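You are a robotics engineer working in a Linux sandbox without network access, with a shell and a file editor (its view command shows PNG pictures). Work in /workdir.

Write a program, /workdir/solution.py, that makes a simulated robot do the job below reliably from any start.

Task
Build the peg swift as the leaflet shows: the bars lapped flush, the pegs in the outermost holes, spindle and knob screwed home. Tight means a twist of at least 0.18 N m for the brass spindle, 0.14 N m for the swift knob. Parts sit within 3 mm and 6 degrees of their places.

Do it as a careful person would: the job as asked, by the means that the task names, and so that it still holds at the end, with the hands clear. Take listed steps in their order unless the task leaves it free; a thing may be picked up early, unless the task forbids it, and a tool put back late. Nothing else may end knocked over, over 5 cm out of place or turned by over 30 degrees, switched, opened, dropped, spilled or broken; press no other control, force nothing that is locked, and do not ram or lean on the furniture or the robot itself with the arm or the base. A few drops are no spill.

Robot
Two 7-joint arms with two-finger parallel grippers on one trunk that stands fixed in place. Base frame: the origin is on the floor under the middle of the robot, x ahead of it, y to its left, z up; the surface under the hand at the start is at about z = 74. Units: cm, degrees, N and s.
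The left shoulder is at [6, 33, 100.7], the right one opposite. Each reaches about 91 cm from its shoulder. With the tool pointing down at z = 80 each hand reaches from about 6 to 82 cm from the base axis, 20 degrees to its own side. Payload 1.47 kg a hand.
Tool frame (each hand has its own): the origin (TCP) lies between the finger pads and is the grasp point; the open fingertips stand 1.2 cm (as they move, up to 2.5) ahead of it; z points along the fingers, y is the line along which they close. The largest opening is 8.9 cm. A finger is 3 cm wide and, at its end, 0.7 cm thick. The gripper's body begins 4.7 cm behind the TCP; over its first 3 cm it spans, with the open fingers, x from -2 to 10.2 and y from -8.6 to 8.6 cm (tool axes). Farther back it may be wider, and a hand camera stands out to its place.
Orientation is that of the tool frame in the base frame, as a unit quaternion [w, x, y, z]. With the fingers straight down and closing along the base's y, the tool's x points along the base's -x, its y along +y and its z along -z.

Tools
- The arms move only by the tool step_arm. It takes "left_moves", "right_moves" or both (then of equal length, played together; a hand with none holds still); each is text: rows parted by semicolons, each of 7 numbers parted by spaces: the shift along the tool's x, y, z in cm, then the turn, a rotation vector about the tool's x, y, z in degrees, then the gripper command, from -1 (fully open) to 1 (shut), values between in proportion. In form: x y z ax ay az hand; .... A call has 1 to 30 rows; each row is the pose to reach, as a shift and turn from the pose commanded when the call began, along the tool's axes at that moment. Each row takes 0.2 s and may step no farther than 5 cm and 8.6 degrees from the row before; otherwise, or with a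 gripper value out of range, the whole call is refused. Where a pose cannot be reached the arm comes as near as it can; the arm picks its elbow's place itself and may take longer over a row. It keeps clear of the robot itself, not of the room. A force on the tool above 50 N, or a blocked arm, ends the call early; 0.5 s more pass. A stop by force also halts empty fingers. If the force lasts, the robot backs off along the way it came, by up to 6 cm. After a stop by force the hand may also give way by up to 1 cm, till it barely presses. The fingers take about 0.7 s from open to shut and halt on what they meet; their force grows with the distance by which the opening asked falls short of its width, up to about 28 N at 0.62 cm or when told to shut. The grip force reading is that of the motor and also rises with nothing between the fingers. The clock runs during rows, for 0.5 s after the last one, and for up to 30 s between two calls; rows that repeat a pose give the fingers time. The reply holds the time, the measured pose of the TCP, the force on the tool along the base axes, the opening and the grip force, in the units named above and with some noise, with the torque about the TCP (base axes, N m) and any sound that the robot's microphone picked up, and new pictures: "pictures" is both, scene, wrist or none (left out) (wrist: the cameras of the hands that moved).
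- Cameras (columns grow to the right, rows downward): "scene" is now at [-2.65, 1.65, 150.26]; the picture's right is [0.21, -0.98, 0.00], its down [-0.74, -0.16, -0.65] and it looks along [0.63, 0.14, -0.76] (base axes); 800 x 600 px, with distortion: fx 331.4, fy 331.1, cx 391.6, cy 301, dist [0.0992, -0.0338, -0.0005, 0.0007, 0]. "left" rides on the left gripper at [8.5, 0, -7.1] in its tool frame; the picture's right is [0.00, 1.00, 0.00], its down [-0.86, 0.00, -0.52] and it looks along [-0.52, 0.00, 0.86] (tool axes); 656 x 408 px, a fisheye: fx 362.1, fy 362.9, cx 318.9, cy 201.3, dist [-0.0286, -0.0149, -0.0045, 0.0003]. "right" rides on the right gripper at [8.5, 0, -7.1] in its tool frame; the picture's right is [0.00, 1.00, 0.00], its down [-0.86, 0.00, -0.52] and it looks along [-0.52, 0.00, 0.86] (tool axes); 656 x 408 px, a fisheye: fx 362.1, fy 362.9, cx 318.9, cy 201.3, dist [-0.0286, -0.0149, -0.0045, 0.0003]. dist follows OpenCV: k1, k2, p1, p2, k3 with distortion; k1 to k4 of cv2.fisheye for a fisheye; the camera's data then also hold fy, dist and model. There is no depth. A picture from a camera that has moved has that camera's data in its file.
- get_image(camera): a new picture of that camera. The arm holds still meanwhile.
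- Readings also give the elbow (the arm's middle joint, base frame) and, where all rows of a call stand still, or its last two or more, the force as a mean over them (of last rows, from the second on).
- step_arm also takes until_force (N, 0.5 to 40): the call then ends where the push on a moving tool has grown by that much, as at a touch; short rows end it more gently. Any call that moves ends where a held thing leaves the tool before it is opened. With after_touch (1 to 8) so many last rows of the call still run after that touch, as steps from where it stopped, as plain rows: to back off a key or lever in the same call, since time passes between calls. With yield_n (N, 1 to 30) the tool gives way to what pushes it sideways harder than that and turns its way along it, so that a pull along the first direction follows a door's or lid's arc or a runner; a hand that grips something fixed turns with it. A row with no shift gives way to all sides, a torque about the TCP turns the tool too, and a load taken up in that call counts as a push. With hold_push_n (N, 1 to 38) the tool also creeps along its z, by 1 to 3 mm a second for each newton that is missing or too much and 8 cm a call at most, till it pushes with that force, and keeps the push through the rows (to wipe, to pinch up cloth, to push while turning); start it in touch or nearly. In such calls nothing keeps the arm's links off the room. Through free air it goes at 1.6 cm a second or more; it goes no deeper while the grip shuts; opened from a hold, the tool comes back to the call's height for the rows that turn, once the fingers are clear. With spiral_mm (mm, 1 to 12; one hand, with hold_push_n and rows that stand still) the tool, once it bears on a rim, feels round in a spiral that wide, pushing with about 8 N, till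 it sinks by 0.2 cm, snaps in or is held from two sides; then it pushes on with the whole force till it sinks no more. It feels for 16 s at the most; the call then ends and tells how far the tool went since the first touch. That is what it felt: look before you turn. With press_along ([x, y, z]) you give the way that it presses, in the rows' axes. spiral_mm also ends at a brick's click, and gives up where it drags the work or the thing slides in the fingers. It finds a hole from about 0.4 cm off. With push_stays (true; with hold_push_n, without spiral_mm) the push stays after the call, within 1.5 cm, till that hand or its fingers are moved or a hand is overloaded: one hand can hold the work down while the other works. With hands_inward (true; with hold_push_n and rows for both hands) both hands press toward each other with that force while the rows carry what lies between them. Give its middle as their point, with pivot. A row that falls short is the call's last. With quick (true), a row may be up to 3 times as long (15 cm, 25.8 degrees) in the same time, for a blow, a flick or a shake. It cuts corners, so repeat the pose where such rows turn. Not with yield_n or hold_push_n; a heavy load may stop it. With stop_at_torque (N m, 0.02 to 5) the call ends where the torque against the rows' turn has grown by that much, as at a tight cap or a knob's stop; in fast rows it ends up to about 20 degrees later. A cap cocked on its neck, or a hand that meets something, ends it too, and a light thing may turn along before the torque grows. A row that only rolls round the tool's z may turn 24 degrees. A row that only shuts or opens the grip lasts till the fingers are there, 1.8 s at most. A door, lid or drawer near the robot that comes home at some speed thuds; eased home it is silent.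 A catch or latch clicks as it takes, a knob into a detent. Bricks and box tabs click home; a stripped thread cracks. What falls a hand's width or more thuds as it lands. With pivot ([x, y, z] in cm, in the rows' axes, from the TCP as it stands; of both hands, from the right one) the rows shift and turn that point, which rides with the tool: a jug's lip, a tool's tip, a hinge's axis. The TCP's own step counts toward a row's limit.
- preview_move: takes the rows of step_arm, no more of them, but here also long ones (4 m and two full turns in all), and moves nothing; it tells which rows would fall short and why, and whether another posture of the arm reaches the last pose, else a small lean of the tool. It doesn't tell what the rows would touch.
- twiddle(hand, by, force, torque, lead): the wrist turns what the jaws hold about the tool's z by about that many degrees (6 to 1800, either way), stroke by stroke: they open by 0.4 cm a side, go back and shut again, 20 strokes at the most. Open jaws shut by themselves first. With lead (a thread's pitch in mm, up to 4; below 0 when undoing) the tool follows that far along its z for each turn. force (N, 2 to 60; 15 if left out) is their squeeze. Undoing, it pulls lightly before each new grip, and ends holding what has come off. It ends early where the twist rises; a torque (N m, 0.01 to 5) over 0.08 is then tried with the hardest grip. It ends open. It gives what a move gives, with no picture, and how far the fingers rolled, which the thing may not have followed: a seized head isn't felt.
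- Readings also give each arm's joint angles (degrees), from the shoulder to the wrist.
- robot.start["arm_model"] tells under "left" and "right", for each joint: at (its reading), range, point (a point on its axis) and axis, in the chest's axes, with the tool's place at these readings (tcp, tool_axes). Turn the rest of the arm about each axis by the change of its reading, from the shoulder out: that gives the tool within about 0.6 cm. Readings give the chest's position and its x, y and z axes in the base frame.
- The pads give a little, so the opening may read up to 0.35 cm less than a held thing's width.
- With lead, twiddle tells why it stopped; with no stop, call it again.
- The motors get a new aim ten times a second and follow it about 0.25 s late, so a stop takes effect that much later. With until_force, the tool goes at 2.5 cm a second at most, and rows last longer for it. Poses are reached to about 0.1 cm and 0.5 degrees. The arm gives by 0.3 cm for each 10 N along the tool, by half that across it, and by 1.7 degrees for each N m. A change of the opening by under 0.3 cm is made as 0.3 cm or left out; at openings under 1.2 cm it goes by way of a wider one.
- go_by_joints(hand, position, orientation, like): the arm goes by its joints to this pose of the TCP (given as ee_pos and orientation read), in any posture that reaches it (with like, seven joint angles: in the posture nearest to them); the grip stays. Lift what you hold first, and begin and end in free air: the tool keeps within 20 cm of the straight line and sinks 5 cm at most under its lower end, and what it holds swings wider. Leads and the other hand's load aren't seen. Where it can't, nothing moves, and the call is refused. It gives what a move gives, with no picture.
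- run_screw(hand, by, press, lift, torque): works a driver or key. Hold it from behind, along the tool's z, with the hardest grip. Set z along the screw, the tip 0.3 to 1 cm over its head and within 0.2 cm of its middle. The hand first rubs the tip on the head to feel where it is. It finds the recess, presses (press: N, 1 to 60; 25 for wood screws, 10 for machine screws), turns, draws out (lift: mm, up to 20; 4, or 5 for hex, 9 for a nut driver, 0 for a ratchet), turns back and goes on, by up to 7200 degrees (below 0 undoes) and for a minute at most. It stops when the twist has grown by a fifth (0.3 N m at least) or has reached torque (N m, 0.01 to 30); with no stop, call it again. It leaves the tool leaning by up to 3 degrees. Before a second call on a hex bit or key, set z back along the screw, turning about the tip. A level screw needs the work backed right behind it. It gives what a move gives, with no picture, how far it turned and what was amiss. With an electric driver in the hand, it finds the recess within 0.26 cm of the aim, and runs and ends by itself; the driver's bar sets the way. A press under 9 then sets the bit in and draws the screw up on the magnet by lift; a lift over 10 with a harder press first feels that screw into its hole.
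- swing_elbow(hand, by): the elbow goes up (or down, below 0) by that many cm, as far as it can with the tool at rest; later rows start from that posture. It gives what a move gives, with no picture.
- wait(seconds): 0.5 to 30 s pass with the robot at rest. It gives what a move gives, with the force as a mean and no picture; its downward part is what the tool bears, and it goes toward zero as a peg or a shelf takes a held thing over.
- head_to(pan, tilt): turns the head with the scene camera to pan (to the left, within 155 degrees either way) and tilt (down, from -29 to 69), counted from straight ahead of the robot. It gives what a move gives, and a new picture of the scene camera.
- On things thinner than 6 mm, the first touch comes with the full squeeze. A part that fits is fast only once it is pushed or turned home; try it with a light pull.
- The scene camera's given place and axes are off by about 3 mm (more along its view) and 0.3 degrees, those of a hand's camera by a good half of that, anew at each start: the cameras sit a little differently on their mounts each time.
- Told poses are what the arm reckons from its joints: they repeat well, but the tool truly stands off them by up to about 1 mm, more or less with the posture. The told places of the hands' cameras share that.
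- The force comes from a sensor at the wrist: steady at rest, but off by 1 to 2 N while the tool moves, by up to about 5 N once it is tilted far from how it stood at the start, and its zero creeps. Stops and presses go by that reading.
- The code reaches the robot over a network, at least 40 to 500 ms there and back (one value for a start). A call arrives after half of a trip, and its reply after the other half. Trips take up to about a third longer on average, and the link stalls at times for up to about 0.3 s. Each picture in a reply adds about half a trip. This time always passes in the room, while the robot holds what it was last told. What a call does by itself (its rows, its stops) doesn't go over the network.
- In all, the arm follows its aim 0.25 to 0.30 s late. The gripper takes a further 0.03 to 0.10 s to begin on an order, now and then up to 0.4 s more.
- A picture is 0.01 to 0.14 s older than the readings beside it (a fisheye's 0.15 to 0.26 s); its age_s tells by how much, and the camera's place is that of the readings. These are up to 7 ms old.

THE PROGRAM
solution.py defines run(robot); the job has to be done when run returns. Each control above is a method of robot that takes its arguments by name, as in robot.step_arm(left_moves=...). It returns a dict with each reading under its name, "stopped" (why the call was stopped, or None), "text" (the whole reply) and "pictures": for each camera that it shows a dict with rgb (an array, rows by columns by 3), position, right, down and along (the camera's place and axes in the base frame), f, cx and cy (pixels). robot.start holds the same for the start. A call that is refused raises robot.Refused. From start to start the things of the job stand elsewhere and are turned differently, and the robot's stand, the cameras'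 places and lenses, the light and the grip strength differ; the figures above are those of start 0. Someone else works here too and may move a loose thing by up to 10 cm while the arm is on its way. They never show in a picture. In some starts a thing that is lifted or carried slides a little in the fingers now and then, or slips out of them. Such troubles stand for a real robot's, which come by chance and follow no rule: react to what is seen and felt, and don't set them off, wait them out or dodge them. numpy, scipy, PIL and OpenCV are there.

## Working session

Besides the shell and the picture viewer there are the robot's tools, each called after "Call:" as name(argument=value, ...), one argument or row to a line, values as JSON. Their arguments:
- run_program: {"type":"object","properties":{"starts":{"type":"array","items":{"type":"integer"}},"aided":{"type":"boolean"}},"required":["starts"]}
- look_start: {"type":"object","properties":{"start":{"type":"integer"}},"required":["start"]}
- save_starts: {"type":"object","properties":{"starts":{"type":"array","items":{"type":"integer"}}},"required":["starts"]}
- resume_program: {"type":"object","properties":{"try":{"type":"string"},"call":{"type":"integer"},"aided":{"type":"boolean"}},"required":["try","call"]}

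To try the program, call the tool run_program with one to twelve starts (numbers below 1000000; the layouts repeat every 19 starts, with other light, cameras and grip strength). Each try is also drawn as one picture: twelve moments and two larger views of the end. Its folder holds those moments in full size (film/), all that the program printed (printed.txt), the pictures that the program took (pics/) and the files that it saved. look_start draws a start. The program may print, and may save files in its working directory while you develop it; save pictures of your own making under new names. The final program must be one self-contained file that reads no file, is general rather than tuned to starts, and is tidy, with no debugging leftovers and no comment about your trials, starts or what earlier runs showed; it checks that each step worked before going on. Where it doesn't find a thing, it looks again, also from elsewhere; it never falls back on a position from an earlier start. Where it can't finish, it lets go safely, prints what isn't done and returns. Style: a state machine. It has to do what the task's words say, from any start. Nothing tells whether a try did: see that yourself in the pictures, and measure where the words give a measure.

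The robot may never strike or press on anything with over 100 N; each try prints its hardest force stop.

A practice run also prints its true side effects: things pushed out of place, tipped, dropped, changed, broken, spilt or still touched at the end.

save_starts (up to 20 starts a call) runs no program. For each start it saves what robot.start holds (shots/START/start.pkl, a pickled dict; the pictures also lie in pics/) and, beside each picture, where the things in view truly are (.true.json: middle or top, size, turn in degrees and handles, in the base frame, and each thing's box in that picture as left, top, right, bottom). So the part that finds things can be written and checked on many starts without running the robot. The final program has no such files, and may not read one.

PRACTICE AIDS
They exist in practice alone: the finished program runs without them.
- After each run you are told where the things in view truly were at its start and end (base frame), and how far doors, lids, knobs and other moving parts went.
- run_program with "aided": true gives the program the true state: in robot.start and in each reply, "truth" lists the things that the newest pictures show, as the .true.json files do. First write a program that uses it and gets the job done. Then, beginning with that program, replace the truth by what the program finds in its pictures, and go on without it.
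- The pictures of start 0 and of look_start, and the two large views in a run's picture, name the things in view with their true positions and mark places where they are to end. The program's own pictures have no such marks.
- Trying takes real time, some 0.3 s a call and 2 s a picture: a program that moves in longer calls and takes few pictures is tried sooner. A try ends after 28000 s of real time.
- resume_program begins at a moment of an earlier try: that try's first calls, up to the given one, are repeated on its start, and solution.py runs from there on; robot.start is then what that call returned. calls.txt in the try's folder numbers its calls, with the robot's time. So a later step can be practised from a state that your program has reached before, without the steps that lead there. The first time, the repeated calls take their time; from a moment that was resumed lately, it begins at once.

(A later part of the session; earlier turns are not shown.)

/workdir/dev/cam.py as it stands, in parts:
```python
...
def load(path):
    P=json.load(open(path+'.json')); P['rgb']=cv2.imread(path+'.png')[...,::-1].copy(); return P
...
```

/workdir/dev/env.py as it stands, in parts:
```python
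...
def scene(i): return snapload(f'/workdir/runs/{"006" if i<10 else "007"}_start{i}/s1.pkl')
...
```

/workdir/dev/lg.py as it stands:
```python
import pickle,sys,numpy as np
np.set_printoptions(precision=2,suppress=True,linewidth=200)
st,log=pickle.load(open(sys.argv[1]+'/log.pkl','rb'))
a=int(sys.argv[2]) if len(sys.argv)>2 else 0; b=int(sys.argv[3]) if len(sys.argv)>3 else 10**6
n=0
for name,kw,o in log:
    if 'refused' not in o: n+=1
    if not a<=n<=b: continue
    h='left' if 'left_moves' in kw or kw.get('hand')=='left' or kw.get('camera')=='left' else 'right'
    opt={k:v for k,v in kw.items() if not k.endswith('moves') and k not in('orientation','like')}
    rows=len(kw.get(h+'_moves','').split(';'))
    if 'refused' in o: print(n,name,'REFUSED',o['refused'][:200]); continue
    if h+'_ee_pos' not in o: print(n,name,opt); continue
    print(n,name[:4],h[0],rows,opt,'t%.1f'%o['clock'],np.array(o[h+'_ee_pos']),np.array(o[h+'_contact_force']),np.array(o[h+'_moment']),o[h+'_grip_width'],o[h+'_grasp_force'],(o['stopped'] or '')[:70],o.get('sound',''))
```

```bash
cd /workdir && python - <<'EOF'
import json,glob
for i in range(19):
    d=json.load(open(glob.glob(f'shots/{i}/pics/*scene.true.json')[0]))
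    L=d if isinstance(d,list) else d.get('things',d)
    if i==0: print(json.dumps(L)[:1500])
EOF
for r in 013 014 016 017 018 019 020 021 022; do echo "== $r"; tail -n 12 runs/${r}_start8/printed.txt | cut -c1-190; done
```

```text
== 013
lying [60.746  5.743 73.944  3.926] 0.87
spindle [-0.052 -0.056  3.819] 0.65
twiddle {'by': 480, 'force': 15, 'torque': 0.25, 'lead': 1.25} 30.3s [60.7   5.68 79.45] yaw -266 4.52 {'stopped': None, 'fingers rolled': 480.0, 'strokes': 4}
['fingers rolled: 480.0', 'strokes: 4']
lying [60.66   5.66  73.944  3.416] 0.81
spindle [0.003 0.123 3.622] 0.67
twiddle {'by': 480, 'force': 15, 'torque': 0.25, 'lead': 1.25} 43.2s [60.74  5.58 79.37] yaw -131 4.52 {'stopped': 'the twist at the wrist rose to the torque asked for', 'fingers rolled': 25
['fingers rolled: 257.0', 'strokes: 5', 'stopped: the twist at the wrist rose to the torque asked for']
lying [60.66   5.66  73.944  3.416] 0.00
spindle [-0.007 -0.039  3.802] 0.42
== 014
right_mean force: [1.0, -0.37, 11.27]
right_moment: [-0.05, 0.0, 0.24]
right_grip_width: 2.99
right_grasp_force: 22.0
right_joint angles: [57.0, 58.3, -36.4, 68.0, 34.3, 63.6, 176.3]
right_elbow: [23.42, -11.89, 112.51]
right joints allow a turn about the tool's z of: [0.0, -360.0]
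chest position: [-0.01, 0.0, 100.7]
chest axes: [[1.0, 0.0, 0.0002], [0.0, 1.0, 0.0], [-0.0002, 0.0, 1.0]]
head pan, tilt: [10.4, 51.1]
lying [60.851  5.914 73.924  2.814] 0.90
spindle [0.087 0.022 3.63 ] 0.62
== 016
[60.83  5.76 85.34] [ 21.1  49.7  23.7  65.8 -19.3  68.2 -75.8] (array([-2.9, -0.7, -2.1]), array([ 0.02, -0.01,  0.01]))
[-0.34  0.27  0.09]
down [ 0.02 -0.03 -0.73] [60.95  5.74 85.31] (array([-0.1,  0. , -1.6]), array([ 0.  , -0.06,  0.01])) stopped in row 8 (right hand): the force on the tool changed None
push [60.95  5.74 85.31] (array([-1. , -1. ,  4.2]), array([-0.08,  0.03,  0.02])) None
["right joints allow a turn about the tool's z of: [270.0, -110.0]"]
roll -60 got -60.0 [60.98  5.81 85.31] (array([-0.6,  0. ,  5.5]), array([-0.13,  0.08, -0.04])) 3.03   517
roll 30 got 30.0 [60.97  5.79 85.3 ] (array([-1.4, -1.7,  6.8]), array([-0.14,  0.08,  0.02])) 3.03   519
roll 30 got 29.8 [60.94  5.78 85.29] (array([-3.1, -3. ,  6.1]), array([-0.13,  0.06,  0.03])) 3.03   521
roll 30 got 30.3 [60.89  5.77 85.29] (array([-2.9, -2.2,  5. ]), array([-0.08,  0.01,  0.03])) 3.03   523
roll 30 got 29.6 [60.84  5.8  85.28] (array([-5.3, -3.5,  6.9]), array([-0.15,  0.05,  0.02])) 3.03   525
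pull [ 0.   -0.03  0.  ] (array([-0.6, -0.3,  0.2]), array([ 0.01, -0.03,  0.01])) stopped in row 9 (right hand): the force on the tool changed by as much as was asked; the commanded pose no
== 017
roll 150 got 149.6 [60.9   5.83 84.65] (array([-4.2,  0.1,  3.5]), array([ 0.01, -0.07,  0.03])) 3.09   584
arms [-0.05  0.13  6.28 13.27] 0.91
lying [60.969  5.738 73.866  1.115] 0.41
round [61.044  5.835 82.02 ] 0.17
(array([-0.6,  1. ,  2.6]), array([-0.06, -0.07,  0.  ]))
roll 150 got 149.6 [60.83  5.8  84.43] (array([-4.8,  1.7,  4.6]), array([-0.13,  0.1 ,  0.07])) 3.13   601
arms [ 0.04  0.07  6.29 35.91] 0.90
lying [60.985  5.787 73.879  0.947] 0.42
round [61.109  5.79  81.784] 0.27
(array([-0.2,  1.9,  3.7]), array([ 0.01, -0.07,  0.02]))
roll 150 got 72.8 [61.13  5.52 84.43] (array([0. , 0.8, 1. ]), array([-0.02, -0.01, -0.07])) 3.16 stopped in row 16 (right hand): the torque grew by the amount asked; the commanded pose is  
arms [ 0.29  0.03  6.28 62.73] 1.00
== 018
twiddle {'by': 720, 'force': 15, 'torque': 0.2, 'lead': 1.25} 59.0s [60.86  5.69 84.71] yaw -167 4.76 {'stopped': None, 'fingers rolled': 720.0, 'strokes': 6}
['fingers rolled: 720.0', 'strokes: 6']
servo 1 [0.04 0.01 0.06] [ 0.1  -0.06  0.16]
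arms [-0.07 -0.1   6.18  8.57] 1.00
lying [60.908  5.632 73.915  0.29 ] 0.33
round [60.849  5.648 82.26 ] 0.80
servo 1 [ 0.02 -0.03 -0.04] [-0.04  0.16  0.1 ]
twiddle {'by': 720, 'force': 15, 'torque': 0.2, 'lead': 1.25} 27.9s [60.91  5.67 84.59] yaw -213 4.76 {'stopped': 'the twist at the wrist rose to the torque asked for', 'fingers rolled': 390
['fingers rolled: 390.0', 'strokes: 4', 'stopped: the twist at the wrist rose to the torque asked for']
servo 1 [ 0.02 -0.02 -0.05] [ 0.1  -0.06 -0.1 ]
arms [-0.04  0.1   6.22 56.94] 1.00
lying [60.884  5.472 73.92  -2.568] 0.43
== 019
roll 3 got 3.1 [60.87  5.84 85.05] (array([-2. , -0.7,  8.1]), array([-0.08, -0.01,  0.25])) 3.16   719
roll 3 got 3.0 [60.88  5.84 85.01] (array([-2.2, -0.4,  8.3]), array([-0.05, -0.02,  0.26])) 3.20   721
roll 3 got 3.0 [60.92  5.85 85.  ] (array([-2.3, -0.7,  7.7]), array([-0.06, -0.13,  0.2 ])) 3.20   722
roll 3 got 3.2 [60.93  5.87 84.96] (array([-2.6, -1.4,  9. ]), array([-0.05, -0.09,  0.21])) 3.20   724
arms [ 0.06 -0.03  6.2  53.91] 0.83
lying [60.921  5.648 73.932 -3.144] 0.46
arms [ 0.04  0.11  6.22 53.91] 0.99
lying [60.944  5.579 73.936 -2.967] 0.54
plan [ 68.3  -32.4   89.93] yaw -100 0 [ -1.  33.   2.  82.  -1.  65. -79.] [ -1.9  32.9   3.3  82.7  -1.9  64.4 -78.1] None
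plan [ 63.3  -32.4   89.93] yaw -60 0 [  -7.   23.    9.   98.   -4.   59. -117.] [  -7.8   23.4    9.9   97.7   -4.6   59.4 -116.4] None
no plan
plan [ 68.3  -38.4   89.93] yaw -160 0 [  1.  44.  -7.  64.   1.  82. -25.] [  1.6  43.8  -8.5  63.9   1.7  81.8 -25.3] None
== 020
== 021
== 022Traceback (most recent call last):
  File "<stdin>", line 3, in <module>
IndexError: list index out of range
```

```bash
cd /workdir && sed -n '/^def run/,$p' solution.py; tail -n 30 runs/025_start8/printed.txt | cut -c1-220; python - <<'EOF'
import pickle
st,log=pickle.load(open('/workdir/runs/025_start8/log.pkl','rb'))
print(log[-1][2]['text']); print(log[-1][2].keys())
EOF
```

```text
def run(robot):
    robot,rig,L,R=setup(robot); R.grip=1; L.grip=1
    try:
        base=np.array([60.9,5.8,73.93]); T=R.tool
        c=base+19*heading(53.8)+7.98*UP
        gbj(L,[62,30,98],tool_axes(144),[0,30,0,90,0,60,-90])
        plan(L,[(c+5*UP,tool_axes(144))],92)
        servo(L,np.zeros(3),c+2.9*UP,tool_axes(144),.1); look(L,'l0')
        servo(L,np.zeros(3),c+2.45*UP,tool_axes(144),.1); print(F(L))
        both(rig,0,.15)
        for i in range(22):
            both(rig,.07,.11)
            if R.reading('mean force')[2]>30 or L.reading('mean force')[2]>30: break
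        pic=look(R,'q0'); look(L,'l1')
        both(rig,-.9,-.9)
        R.set_grip(grip_for(4)); L.glide(L.tcp+3*UP)
        R.glide(R.tcp+5*UP); pic=look(R,'q2'); y=armyaw(pic,base)
        pg=base+19*heading(y-180)+7.98*UP; print(pg)
        p,sh=fit([pic],peg,lambda p,_:(from_rotvec([p[3],p[4],0]),p[:3]),[*pg,0,0],[.1,.1,.3,2,2],(6,3,2,2)); print(p,sh)
    finally: robot.dump()
servo 1 [ 0.08  0.   -0.03] [-0.07  0.14 -0.11]
servo 1 [-0.07 -0.02 -0.01] [ 0.11 -0.4  -0.11]
(array([-1.3,  0.1,  1.6]), array([-0.03, -0.03,  0.02]))
both [72.18 21.14 84.4 ] [49.69 -9.6  90.99] [-0.72  0.38  1.63] [-1.26  0.48  2.69] None None ["left joints allow a turn about the tool's z of: [150.0, -220.0]", "right joints allow a turn about the tool's z of: [200.0,
both [72.18 21.14 84.4 ] [49.68 -9.62 90.88] [-0.69  0.33  1.71] [-1.09  0.3   2.76] None None ["left joints allow a turn about the tool's z of: [150.0, -220.0]", "right joints allow a turn about the tool's z of: [200.0,
both [72.18 21.15 84.35] [49.69 -9.61 90.76] [-0.48  0.33  2.26] [-0.95  0.17  2.86] None None ["left joints allow a turn about the tool's z of: [150.0, -220.0]", "right joints allow a turn about the tool's z of: [200.0,
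both [72.19 21.15 84.31] [49.7  -9.63 90.66] [-0.59  0.29  2.44] [-1.05  0.09  2.84] None None ["left joints allow a turn about the tool's z of: [150.0, -220.0]", "right joints allow a turn about the tool's z of: [200.0,
both [72.2  21.15 84.29] [49.71 -9.6  90.54] [-0.67  0.31  2.5 ] [-1.29 -0.04  2.6 ] None None ["left joints allow a turn about the tool's z of: [150.0, -220.0]", "right joints allow a turn about the tool's z of: [200.0,
both [72.2  21.18 84.17] [49.72 -9.61 90.41] [-0.63  0.35  2.67] [-1.4   0.02  2.92] None None ["left joints allow a turn about the tool's z of: [150.0, -220.0]", "right joints allow a turn about the tool's z of: [200.0,
both [72.22 21.17 84.21] [49.73 -9.6  90.36] [-1.17  0.26  3.88] [-1.66 -0.08  4.06] None None ["left joints allow a turn about the tool's z of: [150.0, -220.0]", "right joints allow a turn about the tool's z of: [200.0,
both [72.23 21.14 84.22] [49.73 -9.59 90.32] [-0.53  0.6   5.41] [-0.97  0.28  5.01] None None ["left joints allow a turn about the tool's z of: [150.0, -220.0]", "right joints allow a turn about the tool's z of: [200.0,
both [72.23 21.13 84.27] [49.75 -9.56 90.27] [-0.51  0.4   5.81] [-0.74  0.04  5.51] None None ["left joints allow a turn about the tool's z of: [150.0, -220.0]", "right joints allow a turn about the tool's z of: [200.0,
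both [72.24 21.12 84.27] [49.77 -9.57 90.27] [-0.97  0.55  7.39] [-0.76  1.1   7.1 ] None None ["left joints allow a turn about the tool's z of: [150.0, -220.0]", "right joints allow a turn about the tool's z of: [200.0,
both [72.26 21.11 84.32] [49.77 -9.53 90.22] [-0.84  0.38  7.75] [-1.21  0.01  8.17] None None ["left joints allow a turn about the tool's z of: [150.0, -220.0]", "right joints allow a turn about the tool's z of: [200.0,
both [72.27 21.1  84.34] [49.76 -9.54 90.19] [-1.55  0.54  8.92] [-1.99  0.35 10.  ] None None ["left joints allow a turn about the tool's z of: [150.0, -220.0]", "right joints allow a turn about the tool's z of: [200.0,
both [72.28 21.1  84.35] [49.77 -9.54 90.17] [-1.96  0.55  9.97] [-2.77 -0.13 11.59] None None ["left joints allow a turn about the tool's z of: [150.0, -220.0]", "right joints allow a turn about the tool's z of: [200.0,
both [72.3  21.09 84.36] [49.8  -9.52 90.16] [-2.41  0.64 11.16] [-3.16 -0.23 13.02] None None ["left joints allow a turn about the tool's z of: [150.0, -220.0]", "right joints allow a turn about the tool's z of: [200.0,
both [72.31 21.09 84.37] [49.79 -9.5  90.15] [-2.68 -0.23 12.24] [-2.55 -0.06 14.35] None None ["left joints allow a turn about the tool's z of: [150.0, -220.0]", "right joints allow a turn about the tool's z of: [200.0,
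both [72.33 21.08 84.38] [49.9  -9.48 90.13] [-3.09 -0.16 13.31] [-2.72 -0.35 15.56] None None ["left joints allow a turn about the tool's z of: [150.0, -220.0]", "right joints allow a turn about the tool's z of: [200.0,
both [72.31 21.1  84.39] [49.94 -9.49 90.12] [-2.31  0.11 13.92] [-2.77 -0.64 16.37] None None ["left joints allow a turn about the tool's z of: [150.0, -220.0]", "right joints allow a turn about the tool's z of: [200.0,
both [72.33 21.09 84.41] [49.92 -9.48 90.11] [-2.02  0.13 14.38] [-2.04 -0.35 16.89] None None ["left joints allow a turn about the tool's z of: [150.0, -220.0]", "right joints allow a turn about the tool's z of: [200.0,
both [72.33 21.1  84.42] [49.98 -9.49 90.09] [-2.28  0.03 15.45] [-2.69 -0.78 18.62] None None ["left joints allow a turn about the tool's z of: [150.0, -220.0]", "right joints allow a turn about the tool's z of: [200.0,
both [72.35 21.09 84.41] [49.99 -9.46 90.04] [-2.37  0.03 16.26] [-2.91 -0.75 19.38] None None ["left joints allow a turn about the tool's z of: [150.0, -220.0]", "right joints allow a turn about the tool's z of: [200.0,
both [72.39 21.08 84.34] [50.   -9.39 89.93] [-2.71  0.12 17.06] [-2.77 -0.4  19.31] None None ["left joints allow a turn about the tool's z of: [150.0, -220.0]", "right joints allow a turn about the tool's z of: [200.0,
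both [72.41 21.07 84.34] [49.99 -9.39 89.89] [-2.92  0.18 17.27] [-2.8   0.38 19.23] None None ["left joints allow a turn about the tool's z of: [150.0, -220.0]", "right joints allow a turn about the tool's z of: [200.0,
both [72.44 21.07 84.32] [49.99 -9.36 89.78] [-3.23  0.32 18.21] [-2.61  0.74 19.33] None None ["left joints allow a turn about the tool's z of: [150.0, -220.0]", "right joints allow a turn about the tool's z of: [200.0,
both [72.35 21.12 84.32] [49.86 -9.55 89.77] [ 0.61 -0.17  7.41] [0.33 1.1  7.27] None None ["left joints allow a turn about the tool's z of: [150.0, -220.0]", "right joints allow a turn about the tool's z of: [200.0, -1
arms [ 0.45 -0.35  6.22 52.18] 0.38
[49.249 -9.209 81.91 ]
[49.314 -9.207 81.78   0.054 -0.086] 0.10810810810810811
taken
dict_keys(['stopped', 'text', 'taken'])
```

```bash
cd /workdir && ls shots/0 shots/0/pics; python - <<'EOF'
import json,glob
for i in range(19):
    f=glob.glob(f'shots/{i}/**/*scene*true.json',recursive=True)
    d=json.load(open(f[0]))
    if i==0: print(json.dumps(d)[:1200])
    L=d if isinstance(d,list) else [v for v in d.values() if isinstance(v,list)][0]
    print(i,[(t.get('name'),t.get('middle',t.get('top'))[2]) for t in L][:5])
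EOF
python dev/lg.py runs/014_start8 | cut -c1-200 | tail -n 45; python - <<'EOF'
import pickle
st,log=pickle.load(open('/workdir/runs/025_start8/log.pkl','rb'))
print(log[5][2]['text']); print(log[5][2].keys())
EOF
```

```text
shots/0:
pics
start.pkl

shots/0/pics:
000_left.json
000_left.png
000_right.json
000_right.png
000_scene.json
000_scene.png
1 step r 10 {} t285.1 [60.72  5.65 79.4 ] [-0.3 -0.2  0.2] [ 0.05 -0.04 -0.01] 4.52 0.1  
2 step r 2 {} t286.3 [60.66  5.71 79.42] [-0.3 -0.1  0.2] [ 0.04 -0.05  0.  ] 4.52 0.0  
3 step r 2 {} t287.4 [60.67  5.7  79.3 ] [ 0.1 -0.3  0.1] [0.06 0.03 0.  ] 4.52 0.1  
4 step r 2 {} t288.6 [60.67  5.7  79.31] [ 0.  -0.2  0. ] [0.05 0.01 0.01] 4.52 0.0  
5 step r 2 {} t289.8 [60.68  5.6  79.41] [-0.4 -0.2 -0.1] [ 0.04 -0.05  0.  ] 4.52 0.0  
6 step r 2 {} t291.0 [60.68  5.72 79.29] [0.  0.1 0. ] [0. 0. 0.] 4.52 0.0  
7 step r 2 {} t292.1 [60.68  5.72 79.3 ] [-0.1  0.   0. ] [ 0.01 -0.02  0.  ] 4.52 0.1  
8 step r 1 {} t294.2 [60.62  5.62 79.32] [ 0.1 -0.6 -0.8] [0.03 0.04 0.  ] 2.99 21.6  
9 step r 25 {'hold_push_n': 10, 'stop_at_torque': 0.08} t304.0 [60.77  5.89 79.17] [-5.1 -3.2 10.4] [-0.01  0.01  0.07] 2.99 21.8  
10 step r 5 {'hold_push_n': 12} t305.7 [60.77  5.9  79.17] [-5.  -2.7 12.3] [-0.04  0.06  0.05] 2.96 22.1  
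11 step r 5 {'hold_push_n': 12} t307.5 [60.78  5.89 79.16] [-5.3 -2.9 12.6] [-0.09  0.03  0.05] 2.96 22.1  
12 step r 5 {'hold_push_n': 12} t309.2 [60.79  5.91 79.16] [-4.4 -3.1 12.7] [0.01 0.05 0.06] 2.96 22.0  
13 step r 5 {'hold_push_n': 12} t311.0 [60.8   5.91 79.15] [-4.4 -3.  12.5] [0.03 0.12 0.01] 2.96 21.9  
14 step r 5 {'hold_push_n': 12} t312.8 [60.81  5.92 79.14] [-4.5 -3.2 12.4] [0.04 0.08 0.05] 2.96 21.9  
15 step r 5 {'hold_push_n': 12} t314.5 [60.82  5.92 79.14] [-3.6 -2.8 10.7] [0.02 0.08 0.07] 2.96 22.4  
16 step r 5 {'hold_push_n': 12} t316.3 [60.84  5.93 79.12] [-4.7 -2.8 12.4] [-0.06 -0.01  0.06] 2.96 21.5  
17 step r 5 {'hold_push_n': 12} t318.0 [60.85  5.94 79.12] [-4.5 -2.9 12.2] [0.03 0.16 0.08] 2.96 21.8  
18 step r 5 {'hold_push_n': 12} t319.8 [60.85  5.94 79.11] [-2.  -1.9 11.3] [0.   0.06 0.05] 2.96 21.3  
19 step r 5 {'hold_push_n': 12} t321.5 [60.86  5.94 79.11] [-2.3 -2.3 12.5] [-0.02  0.11  0.02] 2.96 22.1  
20 step r 5 {'hold_push_n': 12} t323.2 [60.86  5.95 79.1 ] [-2.8 -2.1 12.2] [0.02 0.1  0.08] 2.96 21.9  
21 step r 5 {'hold_push_n': 12} t325.0 [60.88  5.96 79.09] [-3.1 -2.  13. ] [-0.02  0.    0.1 ] 2.96 21.8  
22 step r 5 {'hold_push_n': 12} t326.7 [60.87  5.92 79.07] [-3.4 -2.6 13. ] [-0.03  0.03  0.02] 2.96 21.3  
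23 step r 5 {'hold_push_n': 12} t328.4 [60.88  5.93 79.04] [-2.7 -1.7 12.5] [-0.09  0.    0.07] 2.92 21.9  
24 step r 5 {'hold_push_n': 12} t330.2 [60.9   5.97 79.  ] [-1.4 -0.2 11.2] [-0.08  0.08  0.09] 2.92 21.9  
25 step r 5 {'hold_push_n': 12} t331.9 [60.91  5.96 78.96] [-1.8 -1.  12.5] [-0.01  0.09  0.16] 2.89 21.3  
26 step r 5 {'hold_push_n': 12} t333.6 [60.92  5.96 78.95] [-1.3 -0.8 11.1] [-0.04  0.    0.21] 2.89 22.1  
27 step r 5 {'hold_push_n': 12} t335.4 [60.93  5.96 78.91] [-2.4 -0.4 12.7] [-0.09 -0.02  0.28] 2.92 21.6  
28 step r 5 {'hold_push_n': 12} t337.2 [60.94  5.95 78.9 ] [-0.4 -1.2 11.8] [ 0.02 -0.04  0.33] 2.92 21.7  
29 step r 5 {'hold_push_n': 12} t338.9 [60.94  5.93 78.86] [-0.2 -0.3 11.8] [-0.03 -0.09  0.38] 2.92 21.5  
30 step r 5 {'hold_push_n': 12} t340.6 [60.95  5.96 78.82] [-0.1 -0.4 11.2] [ 0.01 -0.06  0.27] 2.96 22.1  
31 step r 5 {'hold_push_n': 12} t342.4 [60.96  5.95 78.78] [-0.1 -0.2 11.2] [-0.05 -0.06  0.34] 2.96 21.5  
32 step r 5 {'hold_push_n': 12} t344.2 [60.97  5.96 78.75] [-0.5 -1.5 12.2] [-0.04  0.02  0.21] 2.99 21.9  
33 step r 5 {'hold_push_n': 12} t346.0 [60.98  5.96 78.69] [ 1.1 -0.5 11. ] [-0.05  0.    0.24] 2.99 22.0  
34 step r 1 {} t348.1 [60.97  5.96 78.7 ] [0.  0.2 0.3] [-0.01  0.    0.  ] 4.52 0.1  
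35 step r 1 {} t349.2 [60.97  5.96 78.69] [0.  0.1 0.4] [0. 0. 0.] 4.52 0.1  
36 get_image {'camera': 'right'}
clock: 797.2
left_ee_pos: [72.19, 21.15, 84.37]
left_orientation: [-0.002, 0.951, -0.31, 0.003]
left_contact_force: [-1.3, 0.1, 1.6]
left_moment: [-0.03, -0.03, 0.02]
left_grip_width: 0.0
left_grasp_force: 17.7
left_joint angles: [30.1, 52.6, -33.8, 66.4, 28.3, 68.4, -39.2]
left_elbow: [29.89, 22.5, 115.0]
right_ee_pos: [49.69, -9.61, 91.13]
right_orientation: [-0.002, 0.891, 0.454, 0.003]
right_contact_force: [-1.1, 0.5, 2.0]
right_moment: [0.08, -0.07, -0.01]
right_grip_width: 2.04
right_grasp_force: 22.3
right_joint angles: [16.1, 8.2, 12.4, 116.9, -1.8, 54.8, -24.5]
right_elbow: [14.6, -29.29, 129.01]
left joints allow a turn about the tool's z of: [150.0, -220.0]
chest position: [-0.0, 0.0, 100.7]
chest axes: [[1.0, 0.0, 0.0002], [0.0, 1.0, 0.0], [-0.0002, 0.0, 1.0]]
head pan, tilt: [10.4, 51.1]
dict_keys(['stopped', 'text', 'clock', 'left_ee_pos', 'left_orientation', 'left_contact_force', 'left_moment', 'left_grip_width', 'left_grasp_force', 'left_joint angles', 'left_elbow', 'right_ee_pos', 'right_orientation', 'right_contact_force', 'right_moment', 'right_grip_width', 'right_grasp_force', 'right_joint angles', 'right_elbow', "left joints allow a turn about the tool's z of", 'chest position', 'chest axes', 'head pan, tilt'])Traceback (most recent call last):
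  File "<stdin>", line 4, in <module>
IndexError: list index out of range
```

```bash
cd /workdir && df -h . | tail -1; du -sh runs; ls runs/024_start8 runs/024_start8/pics; head -5 runs/024_start8/calls.txt; tail -3 runs/024_start8/calls.txt; cat runs/024_start8/pics/$(ls runs/024_start8/pics | grep json | tail -1); python dev/lg.py runs/016_start8 | cut -c1-200 | tail -n 22; python - <<'EOF'
import pickle
s=pickle.load(open('/workdir/shots/8/start.pkl','rb')); print(s['arm_model']['left']['range'], s.keys())
EOF
```

```text
/dev/vda        252G  1.9G   80G   3% /
377M	runs
runs/024_start8:
calls.txt
film
film.png
log.pkl
pics
printed.txt
q0.pkl
q1.pkl
q2.pkl
q3.pkl
q4.pkl
q5.pkl
solution.py

runs/024_start8/pics:
428_right.json
428_right.png
438_right.json
438_right.png
441_right.json
441_right.png
444_right.json
444_right.png
448_right.json
448_right.png
451_right.json
451_right.png
454_right.json
454_right.png
1 2.1 s go_by_joints
2 5.4 s go_by_joints
3 9.0 s step_arm
4 11.1 s step_arm
5 14.4 s step_arm
393 822.5 s step_arm
394 823.5 s step_arm
395 823.7 s get_image
{"position": [58.46, 6.22, 101.97], "right": [-0.1053, -0.9945, 0.0045], "down": [-0.8523, 0.0926, 0.5148], "along": [-0.5123, 0.0504, -0.8573], "f": 362.1, "cx": 318.9, "cy": 201.3, "fy": 362.9, "dist": [-0.0286, -0.0149, -0.0045, 0.0003], "model": "fisheye", "age_s": 0.18}1 step r 1 {} t506.5 [61.17  5.86 86.66] [-0.4 -0.9  2. ] [ 0.14 -0.03  0.  ] 3.03 21.6  
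2 wait r 1 {'seconds': 1} t508.2 [60.93  5.77 86.04] [-0.4  0.3  0. ] [-0.03 -0.05 -0.01] 3.03 21.7  
3 step r 16 {'until_force': 5} t510.5 [60.95  5.74 85.31] [-0.1  0.  -1.6] [ 0.   -0.06  0.01] 3.03 21.8 stopped in row 8 (right hand): the force on the tool changed by as muc 
4 step r 8 {'hold_push_n': 6} t512.8 [60.95  5.74 85.31] [-1.  -1.   4.2] [-0.08  0.03  0.02] 3.03 21.8  
5 step r 1 {} t513.8 [60.95  5.74 85.31] [-1.1 -1.1  4.5] [-0.08  0.03  0.01] 3.03 22.4  
6 get_image {'camera': 'right'}
7 step r 10 {'hold_push_n': 6} t516.9 [60.98  5.81 85.31] [-0.6  0.   5.5] [-0.13  0.08 -0.04] 3.03 21.3  
8 step r 6 {'hold_push_n': 6, 'stop_at_torque': 0.12} t518.8 [60.97  5.79 85.3 ] [-1.4 -1.7  6.8] [-0.14  0.08  0.02] 3.03 22.0  
9 step r 6 {'hold_push_n': 6, 'stop_at_torque': 0.12} t520.8 [60.94  5.78 85.29] [-3.1 -3.   6.1] [-0.13  0.06  0.03] 3.03 21.5  
10 step r 6 {'hold_push_n': 6, 'stop_at_torque': 0.12} t522.7 [60.89  5.77 85.29] [-2.9 -2.2  5. ] [-0.08  0.01  0.03] 3.03 21.2  
11 step r 6 {'hold_push_n': 6, 'stop_at_torque': 0.12} t524.6 [60.84  5.8  85.28] [-5.3 -3.5  6.9] [-0.15  0.05  0.02] 3.03 22.1  
12 step r 1 {} t525.6 [60.84  5.8  85.28] [-5.3 -3.3  7.1] [-0.17  0.05  0.01] 3.03 22.2  
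13 get_image {'camera': 'right'}
14 step r 9 {'until_force': 3} t528.5 [60.84  5.77 85.28] [-0.6 -0.3  0.2] [ 0.01 -0.03  0.01] 3.03 22.4 stopped in row 9 (right hand): the force on the tool changed by as muc 
[[-175.0, 175.0], [-116.0, 118.0], [-175.0, 175.0], [-3.0, 181.0], [-175.0, 175.0], [-95.0, 178.0], [-175.0, 175.0]] dict_keys(['stopped', 'text', 'clock', 'left_ee_pos', 'left_orientation', 'left_contact_force', 'left_moment', 'left_grip_width', 'left_grasp_force', 'left_joint angles', 'left_elbow', 'right_ee_pos', 'right_orientation', 'right_contact_force', 'right_moment', 'right_grip_width', 'right_grasp_force', 'right_joint angles', 'right_elbow', 'chest position', 'chest axes', 'head pan, tilt', 'pictures', 'arm_model'])
```

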